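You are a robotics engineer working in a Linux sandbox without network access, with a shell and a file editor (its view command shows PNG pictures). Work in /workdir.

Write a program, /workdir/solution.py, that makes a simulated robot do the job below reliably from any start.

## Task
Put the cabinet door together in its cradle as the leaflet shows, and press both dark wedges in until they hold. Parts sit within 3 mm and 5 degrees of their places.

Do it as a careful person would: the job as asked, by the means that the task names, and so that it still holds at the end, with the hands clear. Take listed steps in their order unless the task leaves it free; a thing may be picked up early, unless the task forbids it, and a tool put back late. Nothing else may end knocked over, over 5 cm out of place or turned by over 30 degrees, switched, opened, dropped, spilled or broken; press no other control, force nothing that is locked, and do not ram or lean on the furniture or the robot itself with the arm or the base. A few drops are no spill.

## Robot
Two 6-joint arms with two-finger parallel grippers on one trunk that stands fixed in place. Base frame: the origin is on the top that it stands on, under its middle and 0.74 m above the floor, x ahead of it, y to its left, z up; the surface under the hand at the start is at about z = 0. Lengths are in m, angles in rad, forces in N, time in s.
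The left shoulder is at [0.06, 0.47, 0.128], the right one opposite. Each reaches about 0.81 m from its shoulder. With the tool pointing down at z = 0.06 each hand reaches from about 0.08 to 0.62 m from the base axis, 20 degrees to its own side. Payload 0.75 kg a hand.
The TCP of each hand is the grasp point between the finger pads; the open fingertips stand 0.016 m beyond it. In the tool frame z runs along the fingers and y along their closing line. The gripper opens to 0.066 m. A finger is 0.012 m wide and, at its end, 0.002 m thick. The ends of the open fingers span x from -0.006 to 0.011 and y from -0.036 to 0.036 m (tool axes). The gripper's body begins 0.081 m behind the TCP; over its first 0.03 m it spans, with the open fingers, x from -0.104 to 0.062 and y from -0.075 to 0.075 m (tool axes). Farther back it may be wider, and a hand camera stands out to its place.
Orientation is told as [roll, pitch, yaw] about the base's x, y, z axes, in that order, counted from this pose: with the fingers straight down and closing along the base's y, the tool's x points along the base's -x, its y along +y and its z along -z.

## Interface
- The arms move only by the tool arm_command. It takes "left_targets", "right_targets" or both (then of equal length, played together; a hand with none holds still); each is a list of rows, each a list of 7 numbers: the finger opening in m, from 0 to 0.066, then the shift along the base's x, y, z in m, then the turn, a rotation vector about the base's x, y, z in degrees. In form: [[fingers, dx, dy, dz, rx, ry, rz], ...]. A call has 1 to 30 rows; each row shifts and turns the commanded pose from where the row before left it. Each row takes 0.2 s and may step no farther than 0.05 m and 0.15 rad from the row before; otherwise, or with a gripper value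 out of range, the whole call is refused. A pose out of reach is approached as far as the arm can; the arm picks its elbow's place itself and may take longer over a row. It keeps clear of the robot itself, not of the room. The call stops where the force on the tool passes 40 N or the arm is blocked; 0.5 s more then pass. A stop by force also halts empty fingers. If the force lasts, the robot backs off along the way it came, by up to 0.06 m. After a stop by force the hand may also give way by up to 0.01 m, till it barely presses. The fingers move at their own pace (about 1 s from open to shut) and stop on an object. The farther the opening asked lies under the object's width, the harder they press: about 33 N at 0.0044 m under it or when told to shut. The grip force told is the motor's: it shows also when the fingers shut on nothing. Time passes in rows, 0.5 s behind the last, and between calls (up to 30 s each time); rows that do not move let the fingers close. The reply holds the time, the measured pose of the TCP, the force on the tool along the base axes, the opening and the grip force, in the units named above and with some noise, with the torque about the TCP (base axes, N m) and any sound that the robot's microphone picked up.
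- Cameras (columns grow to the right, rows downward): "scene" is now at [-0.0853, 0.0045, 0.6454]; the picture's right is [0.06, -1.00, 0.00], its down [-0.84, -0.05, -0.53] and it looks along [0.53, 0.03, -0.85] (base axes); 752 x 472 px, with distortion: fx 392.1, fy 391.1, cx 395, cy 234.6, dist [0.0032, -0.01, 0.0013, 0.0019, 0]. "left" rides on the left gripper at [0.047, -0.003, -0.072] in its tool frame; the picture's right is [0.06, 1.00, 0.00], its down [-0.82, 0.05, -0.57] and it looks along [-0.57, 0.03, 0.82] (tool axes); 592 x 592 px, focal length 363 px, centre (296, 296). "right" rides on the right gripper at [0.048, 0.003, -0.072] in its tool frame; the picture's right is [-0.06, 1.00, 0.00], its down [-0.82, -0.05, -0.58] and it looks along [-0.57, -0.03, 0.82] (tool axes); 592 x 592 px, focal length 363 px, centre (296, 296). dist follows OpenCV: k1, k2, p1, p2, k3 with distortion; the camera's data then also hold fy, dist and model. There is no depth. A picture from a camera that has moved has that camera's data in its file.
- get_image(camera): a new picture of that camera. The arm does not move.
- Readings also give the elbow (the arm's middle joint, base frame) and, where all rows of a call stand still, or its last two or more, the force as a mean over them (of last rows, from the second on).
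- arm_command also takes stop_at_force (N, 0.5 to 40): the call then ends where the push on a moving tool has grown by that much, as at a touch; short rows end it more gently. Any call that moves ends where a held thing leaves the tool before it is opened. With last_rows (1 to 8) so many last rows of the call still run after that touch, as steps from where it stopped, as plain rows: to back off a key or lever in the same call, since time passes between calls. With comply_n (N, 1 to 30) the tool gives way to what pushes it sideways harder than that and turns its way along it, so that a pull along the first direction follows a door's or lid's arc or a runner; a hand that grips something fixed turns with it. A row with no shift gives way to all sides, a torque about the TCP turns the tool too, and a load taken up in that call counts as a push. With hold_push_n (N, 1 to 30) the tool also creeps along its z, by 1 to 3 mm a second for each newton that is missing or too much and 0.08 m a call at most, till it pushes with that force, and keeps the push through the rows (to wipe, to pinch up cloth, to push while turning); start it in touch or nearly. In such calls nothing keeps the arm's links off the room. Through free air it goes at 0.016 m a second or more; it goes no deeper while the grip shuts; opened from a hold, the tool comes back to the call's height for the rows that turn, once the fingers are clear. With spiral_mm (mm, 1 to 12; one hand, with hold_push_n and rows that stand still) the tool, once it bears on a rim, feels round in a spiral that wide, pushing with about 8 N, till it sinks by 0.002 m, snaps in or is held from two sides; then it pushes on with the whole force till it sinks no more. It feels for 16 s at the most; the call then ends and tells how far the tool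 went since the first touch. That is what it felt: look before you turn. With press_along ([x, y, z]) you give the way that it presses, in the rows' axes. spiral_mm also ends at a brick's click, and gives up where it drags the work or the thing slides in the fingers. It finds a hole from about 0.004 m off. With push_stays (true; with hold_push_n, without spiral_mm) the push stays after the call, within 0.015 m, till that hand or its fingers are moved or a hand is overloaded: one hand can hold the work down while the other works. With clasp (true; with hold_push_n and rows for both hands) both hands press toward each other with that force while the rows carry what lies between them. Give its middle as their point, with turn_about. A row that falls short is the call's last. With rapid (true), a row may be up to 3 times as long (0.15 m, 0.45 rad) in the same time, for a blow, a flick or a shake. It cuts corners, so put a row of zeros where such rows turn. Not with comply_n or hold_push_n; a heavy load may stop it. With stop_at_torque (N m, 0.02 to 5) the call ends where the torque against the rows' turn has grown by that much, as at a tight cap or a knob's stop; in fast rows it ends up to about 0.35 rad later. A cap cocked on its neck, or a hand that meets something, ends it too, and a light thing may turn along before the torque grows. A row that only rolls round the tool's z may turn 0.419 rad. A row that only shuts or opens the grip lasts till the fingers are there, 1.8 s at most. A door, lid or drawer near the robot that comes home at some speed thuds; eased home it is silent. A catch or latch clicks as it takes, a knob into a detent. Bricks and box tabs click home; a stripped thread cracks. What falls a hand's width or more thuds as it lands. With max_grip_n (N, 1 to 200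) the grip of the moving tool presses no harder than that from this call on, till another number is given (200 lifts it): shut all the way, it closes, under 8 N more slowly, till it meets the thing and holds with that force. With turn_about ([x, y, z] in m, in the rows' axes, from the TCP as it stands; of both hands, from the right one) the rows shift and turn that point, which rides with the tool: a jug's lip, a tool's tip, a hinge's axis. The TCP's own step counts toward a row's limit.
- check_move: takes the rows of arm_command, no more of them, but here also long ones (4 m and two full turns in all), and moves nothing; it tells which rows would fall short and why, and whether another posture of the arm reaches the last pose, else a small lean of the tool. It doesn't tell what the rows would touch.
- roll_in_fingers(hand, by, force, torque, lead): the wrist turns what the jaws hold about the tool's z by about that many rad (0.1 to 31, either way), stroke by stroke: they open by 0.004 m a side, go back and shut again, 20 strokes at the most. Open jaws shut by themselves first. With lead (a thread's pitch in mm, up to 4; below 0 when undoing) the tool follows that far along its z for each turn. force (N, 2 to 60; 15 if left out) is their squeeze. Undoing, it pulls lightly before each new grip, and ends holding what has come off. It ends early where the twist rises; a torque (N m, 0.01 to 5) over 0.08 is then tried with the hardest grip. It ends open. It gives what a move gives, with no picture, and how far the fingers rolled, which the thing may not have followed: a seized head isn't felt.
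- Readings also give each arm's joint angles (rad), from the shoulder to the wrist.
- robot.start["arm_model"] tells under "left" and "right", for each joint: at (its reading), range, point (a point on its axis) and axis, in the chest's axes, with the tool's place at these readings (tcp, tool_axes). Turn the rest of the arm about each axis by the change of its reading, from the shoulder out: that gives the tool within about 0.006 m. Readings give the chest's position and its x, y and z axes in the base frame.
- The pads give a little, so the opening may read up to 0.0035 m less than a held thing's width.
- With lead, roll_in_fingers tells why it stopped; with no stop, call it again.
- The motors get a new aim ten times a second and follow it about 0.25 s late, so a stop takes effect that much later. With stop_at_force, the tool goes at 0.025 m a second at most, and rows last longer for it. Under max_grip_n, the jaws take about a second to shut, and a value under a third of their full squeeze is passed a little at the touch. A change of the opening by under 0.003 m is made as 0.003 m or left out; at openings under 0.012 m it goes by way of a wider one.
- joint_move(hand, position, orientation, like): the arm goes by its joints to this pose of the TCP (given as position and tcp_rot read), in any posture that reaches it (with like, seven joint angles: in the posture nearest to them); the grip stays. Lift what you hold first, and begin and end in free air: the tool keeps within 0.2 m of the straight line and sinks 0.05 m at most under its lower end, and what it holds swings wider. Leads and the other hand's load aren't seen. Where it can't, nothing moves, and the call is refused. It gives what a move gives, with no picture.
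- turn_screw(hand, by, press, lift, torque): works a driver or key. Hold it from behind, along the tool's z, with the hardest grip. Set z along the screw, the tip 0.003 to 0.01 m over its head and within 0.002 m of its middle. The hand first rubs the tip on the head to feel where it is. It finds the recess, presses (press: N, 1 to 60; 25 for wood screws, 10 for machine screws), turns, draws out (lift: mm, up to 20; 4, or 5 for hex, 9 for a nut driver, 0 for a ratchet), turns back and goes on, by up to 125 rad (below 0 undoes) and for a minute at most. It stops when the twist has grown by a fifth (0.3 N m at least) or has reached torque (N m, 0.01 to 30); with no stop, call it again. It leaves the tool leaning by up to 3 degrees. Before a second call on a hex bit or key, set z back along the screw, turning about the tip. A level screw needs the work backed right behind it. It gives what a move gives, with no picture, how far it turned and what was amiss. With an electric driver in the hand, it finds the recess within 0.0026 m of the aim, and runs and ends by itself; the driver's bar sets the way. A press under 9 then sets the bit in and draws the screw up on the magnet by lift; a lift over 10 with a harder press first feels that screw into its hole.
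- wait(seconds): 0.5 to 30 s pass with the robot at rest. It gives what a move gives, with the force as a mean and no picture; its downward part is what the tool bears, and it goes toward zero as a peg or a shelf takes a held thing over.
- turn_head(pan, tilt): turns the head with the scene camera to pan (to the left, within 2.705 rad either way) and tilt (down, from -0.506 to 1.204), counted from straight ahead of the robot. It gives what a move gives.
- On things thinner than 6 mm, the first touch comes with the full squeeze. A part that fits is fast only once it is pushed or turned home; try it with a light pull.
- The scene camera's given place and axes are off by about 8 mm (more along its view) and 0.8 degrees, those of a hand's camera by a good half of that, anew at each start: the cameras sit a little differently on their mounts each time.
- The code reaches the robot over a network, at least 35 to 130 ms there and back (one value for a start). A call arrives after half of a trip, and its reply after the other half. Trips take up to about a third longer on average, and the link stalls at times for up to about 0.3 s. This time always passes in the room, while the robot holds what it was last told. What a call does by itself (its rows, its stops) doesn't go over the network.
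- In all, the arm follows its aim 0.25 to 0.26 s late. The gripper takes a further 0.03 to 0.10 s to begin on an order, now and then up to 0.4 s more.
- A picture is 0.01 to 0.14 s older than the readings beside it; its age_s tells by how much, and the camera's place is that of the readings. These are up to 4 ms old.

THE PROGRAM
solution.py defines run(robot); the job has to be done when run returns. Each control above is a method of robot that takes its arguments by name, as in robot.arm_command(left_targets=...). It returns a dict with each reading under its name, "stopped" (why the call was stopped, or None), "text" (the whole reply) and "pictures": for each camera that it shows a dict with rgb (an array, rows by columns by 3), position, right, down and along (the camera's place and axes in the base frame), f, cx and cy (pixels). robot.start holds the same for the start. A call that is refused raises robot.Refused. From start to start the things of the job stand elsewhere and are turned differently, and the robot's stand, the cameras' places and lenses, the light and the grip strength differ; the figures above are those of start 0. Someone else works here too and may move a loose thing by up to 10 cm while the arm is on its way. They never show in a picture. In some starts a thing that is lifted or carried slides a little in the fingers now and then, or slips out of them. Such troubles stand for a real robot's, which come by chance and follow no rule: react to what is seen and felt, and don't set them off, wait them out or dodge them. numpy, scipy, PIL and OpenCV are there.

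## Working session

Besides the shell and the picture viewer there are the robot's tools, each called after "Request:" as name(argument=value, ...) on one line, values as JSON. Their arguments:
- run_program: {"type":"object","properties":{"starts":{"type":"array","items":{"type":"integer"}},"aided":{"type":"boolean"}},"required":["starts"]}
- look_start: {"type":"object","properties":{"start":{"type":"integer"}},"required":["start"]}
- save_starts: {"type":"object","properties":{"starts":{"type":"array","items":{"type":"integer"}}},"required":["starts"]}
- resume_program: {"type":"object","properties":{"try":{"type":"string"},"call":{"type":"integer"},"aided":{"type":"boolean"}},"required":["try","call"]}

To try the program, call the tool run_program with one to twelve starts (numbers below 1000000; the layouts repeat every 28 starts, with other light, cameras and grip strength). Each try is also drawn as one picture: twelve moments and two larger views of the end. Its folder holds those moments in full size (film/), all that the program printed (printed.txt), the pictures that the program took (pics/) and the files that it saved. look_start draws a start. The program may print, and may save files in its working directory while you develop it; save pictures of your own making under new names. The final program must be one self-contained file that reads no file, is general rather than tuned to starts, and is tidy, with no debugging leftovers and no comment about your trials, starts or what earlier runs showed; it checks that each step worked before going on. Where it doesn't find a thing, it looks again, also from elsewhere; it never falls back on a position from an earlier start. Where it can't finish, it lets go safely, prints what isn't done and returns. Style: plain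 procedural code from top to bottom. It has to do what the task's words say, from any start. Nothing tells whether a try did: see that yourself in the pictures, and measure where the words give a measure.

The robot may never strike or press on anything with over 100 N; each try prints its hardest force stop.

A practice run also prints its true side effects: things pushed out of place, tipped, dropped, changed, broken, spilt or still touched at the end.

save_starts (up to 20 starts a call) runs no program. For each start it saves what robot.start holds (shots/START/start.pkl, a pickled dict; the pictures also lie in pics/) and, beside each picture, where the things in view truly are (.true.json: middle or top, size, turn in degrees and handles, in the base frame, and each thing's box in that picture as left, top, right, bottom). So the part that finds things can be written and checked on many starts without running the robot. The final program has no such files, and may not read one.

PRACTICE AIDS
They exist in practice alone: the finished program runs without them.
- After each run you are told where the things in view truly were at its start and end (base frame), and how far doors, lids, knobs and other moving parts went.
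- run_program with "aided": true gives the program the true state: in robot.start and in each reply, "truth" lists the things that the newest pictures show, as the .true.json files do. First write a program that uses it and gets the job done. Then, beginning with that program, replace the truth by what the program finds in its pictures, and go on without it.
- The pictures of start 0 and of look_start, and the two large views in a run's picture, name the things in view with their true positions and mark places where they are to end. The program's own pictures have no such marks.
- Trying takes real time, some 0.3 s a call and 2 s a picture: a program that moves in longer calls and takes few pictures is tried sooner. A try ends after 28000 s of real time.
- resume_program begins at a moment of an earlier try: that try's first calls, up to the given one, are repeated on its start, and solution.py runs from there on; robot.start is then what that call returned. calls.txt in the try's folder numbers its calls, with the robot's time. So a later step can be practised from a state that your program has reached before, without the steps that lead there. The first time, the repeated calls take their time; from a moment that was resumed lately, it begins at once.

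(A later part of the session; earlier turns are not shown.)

```bash
cd /workdir; cat src/h_carry.py
```

```text
# ---------------------------------------------------------------- choosing holds

HOVER = 0.012           # above the height at which a part begins to enter
HAND_OVER = 1.2         # its cost against that of awkward holds
HOPELESS = 6.0          # the cost of a hold that is hardly worth trying

# Per kind: its leading points; the heights above its seat at which they pass a rim, at which it is checked
# and at which it is let go; how far it is lifted at first; how far from its middle and how hard it is pushed home.
FITS = {"rail": {"tips": [(0, 0, -RAIL_END)], "rims": (0.044, 0.035),
                 "check": 0.0, "release": 0.0, "lift": 0.065, "push": (0, 15)},
        "panel": {"tips": [(0, -0.06, -0.068), (0, 0.06, -0.068)], "rims": (0.173, 0.129, 0.009),
                  "check": 0.02, "release": 0.02, "lift": 0.065, "push": (0.015, 15)},
        "upper stile": {"tips": [(0, -PITCH, -0.0225), (0, PITCH, -0.0225)], "rims": (0.044, 0.035, 0.008),
                        "check": 0.0, "release": 0.0, "lift": 0.065, "push": (0.1, 20)},
        "wedge": {"tips": [(0, 0, -WEDGE_END)], "rims": (0.0305,),
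                  "check": 0.018, "release": 0.01, "lift": 0.042, "push": (0, 30)}}
FITS["end rail"] = FITS["middle rail"] = FITS["rail"]


def lift_for(thing):
    return np.array([0, 0, FITS[thing["kind"]]["lift"]])


def seats_for(job, kind):
    """The poses in the door that are still free for this kind of part."""
    ends = [shift(y=-PITCH, z=RAIL_HEIGHT), turn(z=np.pi) @ shift(y=-PITCH, z=RAIL_HEIGHT)]
    wedge = shift(y=0.1685, z=DOOR_TOP - 0.0065)
    seats = {"rail": ends + [shift(z=RAIL_HEIGHT)], "end rail": ends, "middle rail": [shift(z=RAIL_HEIGHT)],
             "panel": [shift(y=side * PITCH / 2, z=PANEL_HEIGHT) for side in (1, -1)],
             "upper stile": [shift(z=UPPER_HEIGHT)], "wedge": [wedge, turn(z=np.pi) @ wedge]}[kind]
    taken = [thing["seat"][:3, 3] for thing in job["things"].values() if thing["state"] == "placed"]
    return [seat for seat in (job["jig"] @ seat for seat in seats)
            if all(length(seat[:3, 3] - place) > 0.01 for place in taken)]


def cheapest(plans):
    return min(plans, key=lambda plan: plan["cost"], default=None)


def shunned(arm, tools):
    """A cost for tool poses that are like those in which this arm has failed."""
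    unlike = [((tools - failed)[:, :3] ** 2).sum(1) @ [2, 2, 2, 1500] for failed in arm["failed"]]
    return 0.8 * np.exp(-np.reshape(unlike, (len(unlike), len(tools)))).sum(0)


def holds(arm, tools, openings, way, bodies):
    """Those of the tool poses that the arm can come in to, with these openings, and can carry from along way.

    Gives their numbers, their postures (backed off, at the part, half way, at the end of the way) and costs.
    """
    chains = np.stack([tools @ shift(z=-BACK_OFF), tools, shift(*way / 2) @ tools, shift(*way) @ tools], 1)
    index, joints, cost = reachable(arm, chains)
    room, openings = np.full(len(index), ROOM), np.broadcast_to(openings, len(tools))[index]
    for stage in (1, 0, 2, 3):
        for opening in np.unique(openings):
            alive = (room > 0.001) & (openings == opening)
            if alive.any():
                room[alive] = np.minimum(room[alive], room_for(arm, joints[alive, stage], bodies, opening))
    kept = room > 0.001
    return index[kept], joints[kept], (cost + shunned(arm, tools[index]) + 90 * np.maximum(0.008 - room, 0))[kept]


def seat_holds(job, arm, name, seat, tools, widths):
    """Like holds, for putting the part into this seat; the tool poses are given in the seat's frame."""
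    fit = FITS[job["things"][name]["kind"]]
    return holds(arm, seat @ shift(z=fit["release"]) @ tools, widths + SLACK,
                 seat[:3, 2] * (fit["rims"][0] + HOVER - fit["release"]), bodies_of(job, name))


def good_grasps(job, arm, name):
    """The grasps with which this arm could put the part into a free seat, with their widths and costs."""
    kind = job["things"][name]["kind"]
    tools, widths, costs = GRASPS[kind]
    good = []
    for seat in seats_for(job, kind):
        index, _, cost = seat_holds(job, arm, name, seat, tools, widths)
        good += [(flip @ tools[index], widths[index], costs[index] + cost) for flip in SYMMETRIES[kind]]
    return [np.concatenate(part) for part in zip(*good)]


def some_of(costs, count, rng):
    """Numbers of the cheapest and of some others."""
    order = np.argsort(costs)
    return np.r_[order[:count // 3], rng.permutation(order[count // 3:])[:count - count // 3]].astype(int)


def partners(grasps, tool, width, count, rng):
    """Those of the grasps with which a second hand can take the part from this hold."""
    index = np.nonzero(grasps[0][:, :3, 2] @ tool[:3, 2] < 0.4)[0]
    index = index[some_of(grasps[2][index], count, rng)]
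    tools, widths, costs = (part[index] for part in grasps)
    apart = np.zeros(len(index))
    for each in np.unique(widths):
        apart[widths == each] = hands_apart(tools[widths == each], each, tool, width)
    kept = apart > 0.002
    return tools[kept], widths[kept], (costs + 60 * np.maximum(0.012 - apart, 0))[kept]


def plan_pick(job, name, onward=True, hands=HANDS):
    """The cheapest way to pick the part up, counting the hand-overs on its way into the door, or None."""
    thing, rng = job["things"][name], job["rng"]
    good = {hand: good_grasps(job, arm, name) if onward else GRASPS[thing["kind"]] for hand, arm in job["arms"].items()}
    bodies, plans = bodies_of(job, name), []
    for hand in hands:
        arm = job["arms"][hand]
        for direct, (tools, widths, costs) in ((True, good[hand]), (False, GRASPS[thing["kind"]])):
            index, joints, cost = holds(arm, thing["pose"] @ tools, widths + SLACK, lift_for(thing), bodies)
            cost = cost + costs[index] + rng.uniform(0, 0.05, len(index))
            for k in some_of(cost, 3 if direct else 60, rng):
                total = cost[k] + (0 if direct else HAND_OVER)
                if total > min((plan["cost"] for plan in plans), default=np.inf):
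                    continue
                if not direct:
                    after = partners(good[OTHER[hand]], tools[index[k]], widths[index[k]], 200, rng)[2]
                    total += after.min(initial=3 * HAND_OVER)
                plans.append({"cost": total, "arm": arm, "grasp": tools[index[k]], "width": widths[index[k]],
                              "joints": joints[k]})
    return cheapest(plans)


def plan_tweeze(job, name):
    """How to take a wedge out of a tight place with the very fingertips, at any slant that there is room for."""
    thing, rng, count = job["things"][name], job["rng"], 5000
    bodies, plans = bodies_of(job, name), []
    for (axis, width), slack in itertools.product(enumerate((WEDGE_THICKNESS, 0.009, 2 * WEDGE_END)), (0.008, 0.013)):
        lines = np.outer(rng.choice([-1, 1], count), np.eye(3)[axis])
        ways = (rng.normal(size=(count, 3)) * 0.6 - thing["pose"][2, :3]) * (lines == 0)
        ways /= np.linalg.norm(ways, axis=1)[:, None]
        depth, along = rng.uniform(-0.0005, 0.004, count), rng.uniform(-0.016, 0.019, count) * (axis < 2)
        square = pose(np.stack([np.cross(lines, ways), lines, ways], 2),
                      depth[:, None] * ways + np.outer(along, (0, 0, 1)))
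        slant = rng.normal(size=(count, 3)) * [1, 0, 1] * 0.002 / width
        grasps = square @ pose(Rotation.from_rotvec(slant).as_matrix()) @ shift(*-FINGERTIP)
        tools, balls = thing["pose"] @ grasps, hand_balls(width + slack)
        placed = placed_balls(tools[:, :3, :3], tools[:, :3, 3], balls)
        room = np.minimum(gaps_to(bodies, placed, balls[:, 3]) + 0.001,
                          gaps_to([(SHAPES["wedge"], thing["pose"])], placed, balls[:, 3]))
        costs = (-600 * np.minimum(room, 0.004) - 300 * depth + 20 * np.abs(along)
                 + 1.5 * np.linalg.norm(slant, axis=1) + 2 * tools[:, 2, 2])
        kept = np.nonzero((room > 0.0015) & ((placed[..., 2] - balls[:, 3]).min(1) > 0.001))[0]
        for arm in job["arms"].values():
            index, joints, cost = holds(arm, tools[kept], width + slack, lift_for(thing), bodies)
            plans += [{"cost": costs[k] + extra, "arm": arm, "width": width, "opening": width + slack,
                       "grasp": shift(*-0.0015 * thing["pose"][2, :3]) @ grasps[k], "joints": chain,
                       "hold": square[k] @ shift(*-FINGERTIP)}
                      for k, chain, extra in zip(kept[index], joints, cost)]
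    return cheapest(plans)


def midair(job, arm, count):
    """Poses for the held part out in the open, with the arm's postures there and backed off, and their costs."""
    frames = pose(Rotation.from_quat(job["rng"].normal(size=(count, 4))).as_matrix(),
                  job["rng"].uniform((0.12, -0.15, 0.26), (0.4, 0.15, 0.44), (count, 3)))
    tools = frames @ inverse(arm["grip"])
    index, joints, cost = reachable(arm, np.stack([tools, tools @ shift(z=-BACK_OFF)], 1))
    return frames[index], joints, cost + 0.15 * np.abs(joints[:, 0] - arm["joints"]) @ LEVERS


def plan_hand_over(job, giver, grasps):
    """Where the other hand can take the held part with one of these grasps, or None."""
    taker, rng = job["arms"][OTHER[giver["hand"]]], job["rng"]
    tools, widths, costs = partners(grasps, inverse(giver["grip"]), giver["width"], 600, rng)
    if not len(tools):
        return None
    costs = costs + shunned(taker, tools)
    frames, joints, cost = midair(job, giver, 12000)
    grasp = np.argsort(costs)[(rng.random(len(frames)) ** 2 * len(tools)).astype(int)]
    takes = frames @ tools[grasp]
    index, other_joints, other_cost = reachable(taker, np.stack([takes @ shift(z=-BACK_OFF), takes], 1))
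    bodies, load = bodies_of(job, giver["held"]), load_of(job, giver)
    for k in np.argsort(cost[index] + other_cost + costs[grasp[index]])[:150]:
        giving, taking = joints[index[k]], other_joints[k]
        if (room_for(giver, giving, bodies + arm_bodies(taker, taking[1])[3:], OPEN, load).min() > ROOM
                and room_for(taker, taking, bodies + arm_bodies(giver, giving[0])[3:], OPEN).min() > ROOM):
            return {"giving": giving[0], "joints": taking, "grasp": tools[grasp[index[k]]],
                    "width": widths[grasp[index[k]]], "arm": taker}
    return None


# ---------------------------------------------------------------- taking parts

def widest(arm, joints, width, bodies):
    """An opening that leaves room both round a part of this width and to the bodies."""
    openings = np.minimum(width + np.array([0.024, 0.018, 0.014, 0.01]), OPEN)
    rooms = [min(room_for(arm, joints, bodies, opening).min(), (opening - width) / 2) for opening in openings]
    return openings[int(np.argmax(np.round(rooms, 3)))]


def back_off(job, arm):
    steer(job, arm, tool_of(arm) @ shift(z=-BACK_OFF))


def close_on(job, name, plan):
    """Goes in from the backed-off pose and shuts the fingers on the part; backs off again if that fails."""
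    arm, opening = plan["arm"], plan["arm"]["opening"]
    goal = job["things"][name]["pose"] @ plan["grasp"]
    settle(job, arm, goal @ shift(z=-0.03), tries=1)
    for back in (0.02, 0.01, 0):
        steer(job, arm, goal @ shift(z=-back))
        if length(difference(goal @ shift(z=-back), tool_of(arm))[:3]) > 0.006:
            break
    else:
        if settle(job, arm, goal, tries=3) < 0.004:
            set_fingers(job, arm, 0)
            call(job, "wait", seconds=0.5)
            if max(plan["width"] - 0.0045, 0.003) < arm["width"] < max(plan["width"] + 0.0015, WEDGE_HEAD):
                return
            set_fingers(job, arm, opening)
    back_off(job, arm)
    raise RuntimeError(f"the fingers did not get hold of the {job['things'][name]['kind']}")


def feel_taper(arm):
    """Sets right how a wedge lies in the hand by the fingers' opening, which is wide only across its head."""
    at_head, across = apply(inverse(arm["grip"]), PINCH)[2] > 0, abs(arm["grip"][1, 1]) > 0.7
    wide = WEDGE_THICKNESS < arm["width"] < WEDGE_HEAD
    if wide and not at_head:
        arm["grip"] = arm["grip"] @ turn(x=np.pi)
    if wide != across and (wide or at_head):
        arm["grip"] = arm["grip"] @ turn(z=np.pi / 2)


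def let_go(job, arm):
    """Gives up the hold on a part that the hand can get no farther with."""
    name, arm["held"] = arm["held"], None
    job["things"][name].update(state="lost", tumbled=True)
    set_fingers(job, arm, arm["width"] + 0.016)
    back_off(job, arm)
    lose(job, name)


def check_unmoved(thing, before, grasp, leeway=1):
    change = difference(thing["pose"] @ grasp, before @ grasp) / leeway
    if length(change[:3]) > 0.01 or length(change[3:]) > 0.15:
        raise RuntimeError(f"the {thing['kind']} has shifted")


def comes_free(job, arm):
    """Tries a pressed wedge with a light pull. If the stile comes along, the wedge holds and is left where it was."""
    tool, wedge, stile = tool_of(arm), job["things"][arm["held"]], job["things"]["upper stile"]
    steer(job, arm, shift(z=0.016) @ tool)
    doubt = own_spread(stile["seat"], np.array([0.001, 0.001, 0.004]), np.array([0.02, 0.005, 0.005]))
    seen = refit(job, "upper stile", [pictures(job, arm["hand"], "scene")], doubt) > 0
    stays, stile["pose"] = seen and height_of(stile).max() < 0.005, stile["seat"]
    if not stays:
        steer(job, arm, shift(z=-0.002) @ tool)
        arm["held"] = None
        wedge.update(state="placed", fast=seen, pose=tool @ arm["grip"])
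        set_fingers(job, arm, arm["width"] + 0.016)
        back_off(job, arm)
    return stays


def pick(job, name, plan):
    arm, thing = plan["arm"], job["things"][name]
    thing["misses"] += 1
    arm["failed"].append(thing["pose"] @ plan["grasp"])
    set_fingers(job, arm, plan.get("opening") or widest(arm, plan["joints"][:2], plan["width"], bodies_of(job, name)))
    travel(job, arm, plan["joints"][0])
    before = thing["pose"]
    if refit(job, name, singly(job, "scene", arm["hand"]), spread_of(0.002, 0.015)) < 1:
        lose(job, name)
    check_unmoved(thing, before, plan["grasp"])
    close_on(job, name, plan)
    arm.update(held=name, grip=inverse(plan.get("hold", plan["grasp"])))
    arm["failed"].pop()
    thing.update(state="held", misses=0, tries=0)
    if thing["kind"] == "wedge":
        feel_taper(arm)
    lifted = shift(*lift_for(thing)) @ tool_of(arm)
    try:
        if thing["kind"] == "wedge" and thing["pushes"] and not comes_free(job, arm):
            return
        steer(job, arm, lifted)
    except RuntimeError:
        if arm["held"]:
            let_go(job, arm)
        raise
    measure_held(job, arm, *singly(job, "scene", arm["hand"]))


def hand_over(job, giver, plan):
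    taker, name = plan["arm"], giver["held"]
    park(job, taker)
    travel(job, giver, plan["giving"])
    set_fingers(job, taker, plan["width"] + 0.016)
    planned = job["things"][name]["pose"]
    measure_held(job, giver, *singly(job, giver["hand"], "scene"))
< truncated lines 289-316 >
..., :3], frames[:, :3, 3], rim), rim[:, 3] + margin)


def prospect(job, name, frame):
    """What it would cost to take the part on to the door from this pose."""
    moved = {**job, "things": {**job["things"], name: {**job["things"][name], "pose": frame}}}
    plan = plan_pick(moved, name) or plan_scoop(moved, name)
    return min(plan["cost"], HOPELESS) if plan else HOPELESS


def set_down(job, arm):
    """Lays the held part on a free spot of the table, where it can be taken again beside the growing door.

    Where the hold allows no pose in which the part would rest, it is let go as low as can be.
    """
    name, rng, count = arm["held"], job["rng"], 12000
    thing = job["things"][name]
    shape = SHAPES[thing["kind"]]
    rests = np.array([pose()] if thing["kind"] == "upper stile" else
                     [turn(*way * np.pi / 2) for way in np.vstack([np.eye(3)[:2], -np.eye(3)[:2]])])
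    frames = rests[rng.integers(len(rests), size=count)]
    tilted = rng.random(count) < 0.4
    tilts = Rotation.from_rotvec(rng.normal(size=(count, 3)) * 0.4 * tilted[:, None]).as_matrix()
    frames[:, :3, :3] = about(2, rng.uniform(-np.pi, np.pi, count)) @ tilts @ frames[:, :3, :3]
    frames[:, :2, 3] = rng.uniform((0.05, -0.3), (0.55, 0.4), (count, 2))
    drop = rng.choice([0, 0, 0, 0, 0.004, 0.008, 0.014, 0.025], count)
    frames[:, 2, 3] = drop - (frames[:, 2, :3] @ np.vstack(shape["solids"]).T).min(1)
    room = room_round(job, name, frames, 0.012)
    frames, tilted, drop, room = (part[room > 0] for part in (frames, tilted, drop, room))
    index, joints, cost = holds(arm, frames @ inverse(arm["grip"]), arm["width"] + 2 * SLACK,
                                lift_for(thing), bodies_of(job, name) + door_to_come(job, thing["kind"]))
    if not len(index):
        raise RuntimeError(f"there is no free spot for the {thing['kind']}")
    cost = (cost - 30 * room[index] + 0.5 * np.abs(joints[:, 1] - arm["joints"]) @ LEVERS
            + tilted[index] * (8 + 50 * frames[index, 2, 3]) + 700 * drop[index])
    best = min(some_of(cost, 12 if thing["kind"] == "wedge" else 6, rng),
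               key=lambda k: 0.5 * cost[k] + prospect(job, name, frames[index[k]]))
    frame, joints, falls = frames[index[best]], joints[best], tilted[index[best]] or drop[index[best]] > 0
    park(job, job["arms"][OTHER[arm["hand"]]])
    travel(job, arm, joints[-1])
    settle(job, arm, shift(z=0.008) @ frame @ inverse(arm["grip"]), tries=1)
    steer(job, arm, shift(z=-0.003) @ frame @ inverse(arm["grip"]))
    arm["held"] = None
    thing.update(state="loose", pose=frame, moves=thing["moves"] + 1, tumbled=thing["tumbled"] or falls)
    set_fingers(job, arm, widest(arm, joints[:2], arm["width"], bodies_of(job, name)))
    back_off(job, arm)
    if falls or refit(job, name, singly(job, arm["hand"], "scene"), spread_of(0.002, 0.015)) < 1:
        lose(job, name)


# ---------------------------------------------------------------- telling which way round a part is

def read_taper(job, name):
    """Looks closely at a fallen wedge, at one face after another, to tell its head from its tip."""
    thing = job["things"][name]
    guesses = thing["pose"] @ np.array([turn(x=flip) @ turn(z=roll) for flip in (0, np.pi) for roll in (0, np.pi / 2)])
    place, merits, views = thing["pose"][:3, 3], np.zeros(4), []
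    for attempt in range(5):
        def facing(view, joints):
            return 2 * abs(unit(view["pose"][:3, 3] - place) @ thing["pose"][:3, attempt % 2])

        for hand in sorted(HANDS, key=lambda hand: length(SHOULDER[hand] - place)):
            park(job, job["arms"][OTHER[hand]])
            seen = look_at(job, job["arms"][hand], skin_of(thing), (0.13, 0.2 + 0.04 * attempt), facing, [name])
            if seen:
                break
        views += seen
        for k, frame in enumerate(guesses if seen else ()):
            for doubt in (spread_of(0.003, 0.06), spread_of(0.001, 0.03)):
                found = fit_body(seen, SHAPES["wedge"], bodies_of(job, name), frame, doubt, job["rng"])
                frame = found["pose"]
            merits[k] += found["support"] + found["worth"]
        if len(views) > 1 and np.diff(np.sort(merits))[-1] > 0.15:
            break
    thing.update(pose=guesses[merits.argmax()], tumbled=False)
    if refit(job, name, [views], spread_of(0.002, 0.05)) < 1:
        lose(job, name)


def edge_points(kind, side):
    """Rows of points across one edge of a rail or stile: its two rims, and between them where a groove would be."""
    runs = np.linspace(-0.052, 0.052, 21)
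    if kind == "upper stile":
        runs = np.sign(runs + 0.001) * (0.025 + 2 * np.abs(runs))
    points = np.array([[(x, side * 0.0225, run) for x in (-0.007, -0.0025, 0, 0.0025, 0.007)] for run in runs])
    return points[..., [0, 2, 1]] if kind == "upper stile" else points


def show_edge(job, arm, points):
    """Turns this edge of the held part to the scene camera, and gives the picture."""
    frames, joints, cost = midair(job, arm, 12000)
    sights = np.einsum("nij,ni->nj", frames[:, :3, :3], job["scene"][0][:3, 3] - frames[:, :3, 3])
    far = np.linalg.norm(sights, axis=1)
    sights /= far[:, None]
    facing = sights @ unit(points.mean((0, 1)))
    cost = cost + 4 * far + 3 * np.abs(np.abs(sights[:, 0]) - 0.45) + 9 * np.maximum(0.6 - facing, 0)
    best = np.argsort(cost)[:250]
    best = best[room_for(arm, joints[best, 0], obstacles_for(job, arm), arm["width"], load_of(job, arm)) > ROOM]
    if not len(best):
        raise RuntimeError("the part can't be turned to the camera")
    for k in best:
        view = {**job["scene lens"], "pose": job["scene"][0], "robot": arm_bodies(arm, joints[k, 0])}
        shown = showing(view, apply(frames[k], points).reshape(-1, 3), []).reshape(-1, 5).all(1)
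        cost[k] += 10 * max(0.55 - shown.mean(), 0)
    travel(job, arm, joints[best[cost[best].argmin()], 0])
    views = pictures(job, "scene")
    measure_held(job, arm, views)
    return views[0]


def groove_contrast(job, name, view, points):
    """How much the middle of this edge differs in brightness from its rims."""
    points = apply(job["things"][name]["pose"], points.reshape(-1, 3))
    shown = showing(view, points, bodies_of(job, name)).reshape(-1, 5).all(1)
    light = np.log(colours_at(view, project(view, points)[0]).mean(1) + 4).reshape(-1, 5)[shown]
    if len(light) < 5:
        return None
    light = np.median(light - light[:, [0, 4]].mean(1, keepdims=True), 0)
    return np.abs(light[1:4]).max() - abs(light[0])


def read_grooves(job, arm):
    """Finds out which edges of the held part have a groove: that tells the rails apart, and a stile's underside."""
    name = arm["held"]
    thing, grooved = job["things"][name], {}
    for side in (1, -1):
        points = edge_points(thing["kind"], side)
        for _ in range(4):
            contrast = groove_contrast(job, name, show_edge(job, arm, points), points)
            if contrast is not None and not 0.12 < contrast < 0.3:
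                grooved[side] = contrast >= 0.3
                break
    stile, both = thing["kind"] == "upper stile", all(grooved.values())
    kind = "upper stile" if stile else "middle rail" if both else "end rail"
    if len(grooved) < 2 or not any(grooved.values()) or (stile and both) or not seats_for(job, kind):
        raise RuntimeError(f"the {thing['kind']}'s grooves can't be made out")
    if not grooved[-1 if stile else 1]:
        arm["grip"] = arm["grip"] @ (turn(y=np.pi) if stile else turn(z=np.pi))
    thing.update(kind=kind, pose=tool_of(arm) @ arm["grip"], tumbled=False)


# ---------------------------------------------------------------- working with the fingertips

def pointing(leans):
    """Tool poses with the fingertips at the origin, pointing down but for these leans about the tool's x and y."""
    return np.array([turn(x=np.pi) @ turn(z=roll) @ turn(*lean) @ shift(*-FINGERTIP)
                     for roll in np.radians(np.arange(0, 360, 15)) for lean in leans])


STEEP = pointing([(0, lean) for lean in (0, 0.2, -0.2, 0.4, -0.4)])
SLANTED = pointing(list(itertools.product((0, 0.4, -0.4), (0, 0.3, -0.3, 0.6, -0.6, 0.9, -0.9))))


def touches(job, name, spot, way, stances):
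    """The ways to set the shut fingertips on this spot of a part, and to move them along way."""
    tools, plans = spot @ stances, []
    for hand, arm in job["arms"].items():
        index, joints, cost = holds(arm, tools, 0.004, way, bodies_of(job, name))
        cost = cost + 4 * (1 + tools[index, :3, 2] @ spot[:3, 2]) + length(SHOULDER[hand] - spot[:3, 3])
        plans += [{"cost": cost[k], "arm": arm, "tool": stances[index[k]], "joints": joints[k], "way": way}
                  for k in range(len(index))]
    return plans


def feel_down(job, arm, touch, deepest):
    """Lowers the fingertips in short steps, from just above this tool pose, until they bear on something."""
    settle(job, arm, shift(z=0.005) @ touch, [FINGERTIP], (1, 1, 0.3))
    for _ in range(12):
        before = apply(tool_of(arm), FINGERTIP)[2]
        sunk = apply(touch, FINGERTIP)[2] - before
        steer(job, arm, shift(z=-sunk - 0.005) @ touch)
        if before - apply(tool_of(arm), FINGERTIP)[2] < 0.001 or sunk > deepest:
            return


def plan_drag(job, name, share):
    """How to draw a lying part toward more room, by a spot this share of the way to its end; or None."""
    thing = job["things"][name]
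    place, shape = thing["pose"][:3, 3], SHAPES[thing["kind"]]
    above = apply(thing["pose"], share * shape["high"] * (shape["high"] == shape["high"].max())) + [0, 0, 1]
    hull = solid_of([np.vstack(shape["solids"])], WOOD)
    spot = shift(*above - [0, 0, cast([(hull, thing["pose"])], above, np.array([[0, 0, -1.0]]))[0][0]])
    ways = np.array([(far * np.cos(angle), far * np.sin(angle), 0)
                     for angle in np.arange(16) * np.pi / 8 for far in (0.04, 0.09, 0.15)])
    room = np.array([room_round(job, name, np.array([shift(*way * stage) @ thing["pose"] for way in ways]),
                                0.02 * (stage == 1)) for stage in np.linspace(0, 1, 7)])
    costs = (-60 * room[-1] + 4 * np.linalg.norm((place + ways - job["jig"][:3, 3]) * [1, 0.6, 0], axis=1)
             + job["rng"].uniform(0, 0.3 * thing["moves"], len(ways)))
    free = (room[1:-1].min(0) > np.minimum(room[0], 0.005) - 0.002) & (room[-1] > -0.02) & on_table(place + ways, 0.08)
    plans = []
    for k in np.argsort(costs):
        plan = free[k] and len(plans) < 14 and cheapest(touches(job, name, spot, ways[k], SLANTED))
        if plan:
            cost = plan["cost"] + 0.5 * costs[k] + prospect(job, name, shift(*ways[k]) @ thing["pose"])
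            plans.append({**plan, "cost": cost, "tool": spot @ plan["tool"]})
    return cheapest(plans)


def drag(job, name):
    """Draws a lying part along the table with the fingertips."""
    thing = job["things"][name]
    thing["moves"] += 1
    shares = job["rng"].permutation([0, -0.65, 0.65]) if thing["moves"] > 2 else (0, -0.65, 0.65)
    plan = next(filter(None, (plan_drag(job, name, share) for share in shares)), None)
    if not plan:
        thing.update(state="lost", tumbled=True)
        raise RuntimeError(f"the {thing['kind']} lies where the fingers can't take it")
    arm, touch = plan["arm"], plan["tool"]
    set_fingers(job, arm, 0)
    travel(job, arm, plan["joints"][0])
    try:
        feel_down(job, arm, touch, 0.006)
        steer(job, arm, shift(*plan["way"]) @ shift(z=-0.003) @ tool_of(arm))
    finally:
        thing["pose"] = shift(*plan["way"]) @ thing["pose"]
        steer(job, arm, shift(z=BACK_OFF) @ tool_of(arm))
    park(job, arm)
    thing.update(state="lost", misses=0)


def plan_scoop(job, name):
    """How to get one finger under the rim of a fallen panel, which is too wide for the jaws; or None."""
    if job["things"][name]["kind"] != "panel":
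        return None
    frame = job["things"][name]["pose"]
    up = np.array([np.copysign(1, frame[2, 0]), 0, 0])
    options = []
    for inward, half in (((0, 0, 1), 0.068), ((0, 0, -1), 0.068), ((0, 1, 0), 0.0605), ((0, -1, 0), 0.0605)):
        for roll, pitch, depth, opening in itertools.product(
                (1, -1), np.radians((0, 10, 20, 29, 33)), (0.008, 0.014, 0.025, 0.045), (0.035, OPEN)):
            rim = pose(np.array([np.cross(roll * up, inward), roll * up, inward]).T, -half * np.array(inward))
            grasp = rim @ shift(*[0, 0, depth] - FINGERTIP)
            under = rim @ turn(x=roll * pitch) @ shift(*[0, roll * (opening / 2 - 0.0006), depth] - FINGERTIP)
            outside = shift(*np.multiply(inward, -depth - 0.015)) @ under
            raised = under @ shift(y=roll * max(2 * half * np.sin(pitch) - opening / 2, 0))
            chain = frame @ np.array([shift(*0.035 * up) @ outside, outside, under, raised])
            options.append({"tools": np.array([*chain, shift(z=0.065) @ chain[-1]]), "opening": opening, "grasp": grasp,
                            "cost": pitch - 40 * depth + 0.5 * abs(inward[1])})
    plans = []
    for arm in job["arms"].values():
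        for index, joints, cost in zip(*reachable(arm, np.array([option["tools"] for option in options]))):
            option = options[index]
            room = room_for(arm, joints, bodies_of(job, name), option["opening"], floor=-0.003).min()
            if room > 0.002:
                cost += option["cost"] + shunned(arm, option["tools"][2:3])[0]
                plans.append({**option, "arm": arm, "joints": joints, "cost": cost})
    return cheapest(plans)


def scoop(job, name, plan):
    """Slides the lower finger under the panel's rim, tips the panel up with it and shuts the jaws."""
    arm, thing = plan["arm"], job["things"][name]
    thing["misses"] += 1
    arm["failed"].append(plan["tools"][2])
    set_fingers(job, arm, plan["opening"])
    travel(job, arm, plan["joints"][0])
    before = thing["pose"]
    if refit(job, name, singly(job, "scene", arm["hand"]), spread_of(0.002, 0.015)) < 1:
        lose(job, name)
    check_unmoved(thing, before, plan["grasp"])
    above, outside, under, raised, lifted = thing["pose"] @ inverse(before) @ plan["tools"]
    if min(apply(outside, FINGERTIP + [0, side * plan["opening"] / 2, 0])[2] for side in (1, -1)) < 0.007:
        feel_down(job, arm, outside, 0.008)
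        under, raised = shift(z=tool_of(arm)[2, 3] - outside[2, 3] - 0.001) @ np.array([under, raised])
    else:
        settle(job, arm, outside)
    steer(job, arm, under)
    steer(job, arm, under @ shift(z=0.002))
    steer(job, arm, raised)
    set_fingers(job, arm, 0)
    call(job, "wait", seconds=0.5)
    if arm["width"] < 0.004:
        set_fingers(job, arm, plan["opening"])
        back_off(job, arm)
        lose(job, name)
    arm["failed"].pop()
    arm.update(held=name, grip=inverse(plan["grasp"]))
    thing.update(state="held", misses=0, tries=0)
    steer(job, arm, lifted)
    measure_held(job, arm, *singly(job, arm["hand"], "scene"))
```

```bash
cd /workdir; cat src/g_find.py; sed -n 283,320p src/h_carry.py
```

```text
# ---------------------------------------------------------------- finding the work

ABOVE_ALL, ABOVE_PARTS = 0.27, 0.12         # how high the hands keep while things are not yet found
LOOSE = {"leaflet": "leaflet", "upper stile": "upper stile", "rail 1": "rail", "rail 2": "rail", "rail 3": "rail"}


def lens_of(view):
    return {key: view[key] for key in ("focus", "centre", "size")}


def begin(robot):
    job = {"robot": robot, "rng": np.random.default_rng(0), "things": {}, "arms": {}, "floor": ABOVE_ALL,
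           "pressed": None, "scene": None, "table": {camera: [] for camera in ("scene", *HANDS)},
           "scene lens": lens_of(view_of(robot.start["pictures"]["scene"]))}
    for hand in HANDS:
        view = view_of(robot.start["pictures"][hand])
        arm = {"hand": hand, "errors": NO_ERRORS, "doubt": np.diag(ERROR_SPREAD ** 2), "sightings": [],
               "opening": OPEN, "held": None, "lens": lens_of(view), "failed": []}
        read_arm(arm, robot.start)
        arm["mount"] = inverse(tool_of(arm)) @ view["pose"]
        arm["lead"] = sag(arm, arm["joints"])
        arm["aim"] = arm["joints"] + arm["lead"]
        job["arms"][hand] = arm
    return job


def stock_of(rack, frame):
    """The panels or wedges that belong in this rack, with their poses there."""
    return {name: frame @ shift(*offset) for name, (holder, offset) in STOCK.items() if holder == rack}


def jig_things(frame):
    """The cradle at this pose, with its racks and what stands in them."""
    things = {name: {"kind": name, "pose": frame @ shift(*offset), "state": "fixed"} for name, offset in JIG.items()}
    for rack in RACKS:
        for name, place in stock_of(rack, things[rack]["pose"]).items():
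            things[name] = {"kind": name.split()[0], "pose": place, "state": "loose"}
    return things


def fit_jig(job, view, frame, count):
    """Fits a view to the first count things of the jig. Gives how well they match, and the camera's pose in the jig."""
    bodies = bodies_of({"things": jig_things(frame)})
    fixed, stock = bodies[:count], bodies[len(JIG):] * (count == len(JIG))
    found = {"pose": view["pose"]}
    for doubt in (spread_of(0.012, 0.025), spread_of(0.004, 0.008)):
        found = fit_camera(view, fixed, stock, found["pose"], doubt, job["rng"])
    for _ in range(4 if found["support"] > 0.6 else 0):
        doubt = np.linalg.inv(found["weight"] / 20 + np.linalg.inv(spread_of(0.01, 0.02)))
        found = fit_camera(view, fixed, stock, found["pose"], doubt, job["rng"])
    return found["support"] * (found["count"] > 30 * count), inverse(frame) @ found["pose"]


def gone(job, name, view):
    """Whether the bare table shows where this thing should be."""
    thing = job["things"][name]
    points = apply(thing["pose"], SHAPES[thing["kind"]]["skin"])
    points = points[showing(view, points, bodies_of(job, name))]
    return len(points) > 30 and (off_colour(view, colours_at(view, project(view, points)[0]), TABLE) <= 0).mean() > 0.3


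def find_jig(job):
    """Takes the arms aside and finds the cradle with the scene camera, and the racks if they stand beside it."""
    for arm in job["arms"].values():
        bend = max(0.9 - arm["joints"][2], 0)
        if arm["joints"][1] > PARKED[1]:
            swing(job, arm, arm["joints"] + [0, -0.3 - 0.55 * bend, bend, 0, -0.45 * bend, 0])
    for arm in job["arms"].values():
        park(job, arm)
    for names, (pan, tilt) in itertools.product((JIG, CRADLE), ((0, 1.0), (0.1, 0.92), (-0.1, 1.08), (0, 0.96))):
        call(job, "turn_head", pan=pan, tilt=tilt)
        view, = pictures(job, "scene")
        fits = [fit_jig(job, view, frame, len(names)) for kind in ("cradle", "racks")
                for frame, _ in likely_poses([view], SHAPES[kind], [], True, 3, job["rng"])]
        support, camera = max(fits, key=lambda fit: fit[0], default=(0, None))
        if support > 0.6:
            break
    else:
        raise RuntimeError("the cradle can't be found")
    told = view["pose"] @ inverse(camera)
    job["jig"] = pose(about(2, np.arctan2(told[1, 0], told[0, 0])), (told[0, 3], told[1, 3], 0))
    view["pose"] = job["jig"] @ camera
    job["scene"] = view["pose"], spread_of(0.001, 0.002)
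    things = job["things"] = jig_things(job["jig"])
    for rack in RACKS:
        if rack not in names or gone(job, rack, view):
            for name in (rack, *stock_of(rack, pose())):
                things[name]["state"] = "lost"
    things.update({name: {"kind": kind, "state": "lost"} for name, kind in LOOSE.items()})
    for thing in things.values():
        thing.update(misses=0, moves=0, tries=0, pushes=0, puts=0, fast=False, tumbled=False)
    return True


def jig_points(job):
    """Points on the tops of the cradle and the racks."""
    tops = []
    for name in fixtures(job):
        points = skin_of(job["things"][name])[:10]
        tops.append(np.c_[points[:, :2], np.full(10, SHAPES[name]["high"][2] + 0.001)])
    return np.vstack(tops)


def survey(job):
    """Calibrates each arm from a number of viewpoints, then finds the loose things in those pictures."""
    views = pictures(job, "scene")
    for arm in job["arms"].values():
        def news(view, joints):
            slope = camera_model(arm, joints)[1]
            unsure = np.linalg.solve(spread_of(0.001, 0.003), slope @ arm["doubt"] @ slope.T)
            return 0.08 * np.linalg.slogdet(np.eye(6) + unsure)[1]

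        for attempt in range(14):
            if len(arm["sightings"]) < 6 or attempt < 2:
                views += look_at(job, arm, jig_points(job), (0.36, 0.55), news)
        park(job, arm)
        if len(arm["sightings"]) < 6:
            raise RuntimeError(f"the {arm['hand']} hand's camera doesn't make out the cradle")
    search(job, [view for view in views if view.get("fitted")])
    return True


def in_slot(thing):
    """Whether the part stands in the slot that it was meant for."""
    if "seat" not in thing:
        return False
    change = difference(inverse(thing["seat"]) @ thing["pose"], pose())
    return (length(change[:2]) < 0.006 and -0.004 < change[2] < FITS[thing["kind"]]["rims"][0] - 0.002
            and length(change[3:]) < 0.25)


def recall(job, name, views):
    """Looks for a lost thing in the slot that it was meant for and where it last stood. Gives True if it is there."""
    thing = job["things"][name]
    shape, others = SHAPES[thing["kind"]], bodies_of(job, name)
    guesses = [thing["pose"]] if "pose" in thing else []
    if "seat" in thing and any(np.allclose(seat, thing["seat"]) for seat in seats_for(job, thing["kind"])):
        guesses = [thing["seat"] @ shift(z=height) for height in (0, *FITS[thing["kind"]]["rims"])] + guesses
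    for guess in guesses:
        chosen = clearest([view for view in views if view.get("fitted")], (shape, guess), others, 3)
        found = {"pose": guess, "support": 0}
        for doubt in (spread_of(0.004, 0.03), spread_of(0.001, 0.01)) if chosen else ():
            found = fit_body(chosen, shape, others, found["pose"], doubt, job["rng"])
        there = {**thing, "pose": found["pose"]}
        sunk = "seat" in thing and astray(there) < 0.01 and height_of(there).mean() < -0.004
        adrift = thing["kind"] == "wedge" and not in_slot(there) and not resting(shape, found["pose"][None], others)[0]
        if found["support"] > 0.6 and not sunk and not adrift:
            thing["pose"] = found["pose"]
            puzzling = thing["kind"] == "wedge" and thing["misses"] > 1
            thing["state"] = "placed" if in_slot(thing) and not puzzling else "loose"
            thing["tumbled"] |= puzzling
            return True
    return False


def search(job, views):
    """Looks round, from more and more places, until all lost things are found."""
    rng = job["rng"]
    spots = np.c_[rng.uniform(TABLE_AREA[0] + 0.1, TABLE_AREA[1] - 0.08, (60, 2)), np.full(60, 0.01)]
    for attempt in range(14):
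        hint = None
        for name, thing in sorted(job["things"].items(), key=lambda item: item[0] != "leaflet"):
            if thing["state"] != "lost" or recall(job, name, views):
                continue
            kind = LOOSE.get(name, thing["kind"])
            shape, card = SHAPES[kind], kind == "leaflet"
            found = find(views, shape, bodies_of(job), rng, card or name in RACKS)
            support, score = (found["support"], found["score"]) if found else (0, 0)
            if support < (0.3 if card else 0.55) or support + score < (0.7 if card else 1.38):
                hint = found and apply(found["pose"], shape["skin"][:40])
                break
            thing.update(kind=kind, pose=found["pose"], state="loose", misses=0)
            thing["tumbled"] |= found["pose"][2, 2] < 0.9
            for part, place in stock_of(name, found["pose"]).items():
                if job["things"][part]["state"] == "lost":
                    job["things"][part]["pose"] = place
        else:
            job["floor"] = 0.0
            return
        job["floor"] = ABOVE_ALL if card else ABOVE_PARTS
        if hint is None or attempt % 3 == 2:
            seen = sum(showing(view, spots, bodies_of(job)) for view in views) + rng.random(len(spots))
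            hint = spots[seen.argmin()] + rng.normal(size=(30, 3)) * [0.05, 0.05, 0]
        arm = job["arms"]["left" if hint[:, 1].mean() + rng.normal() * 0.1 > 0 else "right"]
        views = views + look_at(job, arm, hint, (0.22, 0.45), new_angle(views, hint.mean(0)))
        park(job, arm)
    raise RuntimeError(f"the {thing['kind']} can't be found")


def new_angle(views, point):
    """A liking for viewpoints from which the point has not been seen yet."""
    ways = np.array([unit(view["pose"][:3, 3] - point) for view in views])
    return lambda view, joints: min(np.linalg.norm(ways - unit(view["pose"][:3, 3] - point), axis=1).min(), 0.8)


def lose(job, name):
    job["things"][name]["state"] = "lost"
    raise RuntimeError(f"the {job['things'][name]['kind']} is not where it was")


def check_loose(job):
    """Sees with the scene camera whether the things still are where they were. If not, finds them and gives True."""
    for arm in job["arms"].values():
        park(job, arm)
    view, = pictures(job, "scene")
    for name, thing in job["things"].items():
        if thing["state"] in ("loose", "placed") and thing["kind"] != "wedge" and gone(job, name, view):
            thing["state"] = "lost"
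    lost = [thing for thing in job["things"].values() if thing["state"] == "lost"]
    if lost:
        search(job, [view] + look_round(job, lost[0]))
    return bool(lost)


def look_round(job, thing):
    """A picture from each hand of the place round a lost thing."""
    job["floor"] = ABOVE_ALL if thing["kind"] == "leaflet" else ABOVE_PARTS
    around = thing["pose"][:3, 3] * [1, 1, 0] + job["rng"].normal(size=(40, 3)) * [0.08, 0.08, 0]
    if thing["kind"] == "wedge":
        around[::2] = skin_of(thing)[::2]
    views = []
    for arm in job["arms"].values():
        views += look_at(job, arm, around, (0.25, 0.45), lambda view, joints: 0)
        park(job, arm)
    return views


    taker, name = plan["arm"], giver["held"]
    park(job, taker)
    travel(job, giver, plan["giving"])
    set_fingers(job, taker, plan["width"] + 0.016)
    planned = job["things"][name]["pose"]
    measure_held(job, giver, *singly(job, giver["hand"], "scene"))
    check_unmoved(job["things"][name], planned, plan["grasp"])
    travel(job, taker, plan["joints"][0])
    measure_held(job, giver, *singly(job, taker["hand"]))
    taker["failed"].append(plan["grasp"])
    close_on(job, name, plan)
    taker["failed"].pop()
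    giver["held"] = None
    taker.update(held=name, grip=inverse(plan["grasp"]))
    if job["things"][name]["kind"] == "wedge":
        feel_taper(taker)
    set_fingers(job, giver, giver["width"] + 0.012)
    back_off(job, giver)
    measure_held(job, taker, *singly(job, "scene", taker["hand"]))
    park(job, giver)


def door_to_come(job, kind):
    """The parts that will stand in the cradle by the time that this kind of part is wanted."""
    kinds = ("rail", "panel") if kind == "upper stile" else ("rail",)
    return [(SHAPES[each], seat) for each in kinds for seat in seats_for(job, each)]


def room_round(job, name, frames, margin):
    """For each of these poses of a part, its distance from the other things and the door to come, less the margin."""
    thing = job["things"][name]
    rim = load_balls(SHAPES[thing["kind"]], pose())
    bodies = bodies_of(job, name) + door_to_come(job, thing["kind"]) + POLE + list(map(base_of, job["arms"].values()))
    return gaps_to(bodies, placed_balls(frames[:, :3, :3], frames[:, :3, 3], rim), rim[:, 3] + margin)


def prospect(job, name, frame):
    """What it would cost to take the part on to the door from this pose."""
```

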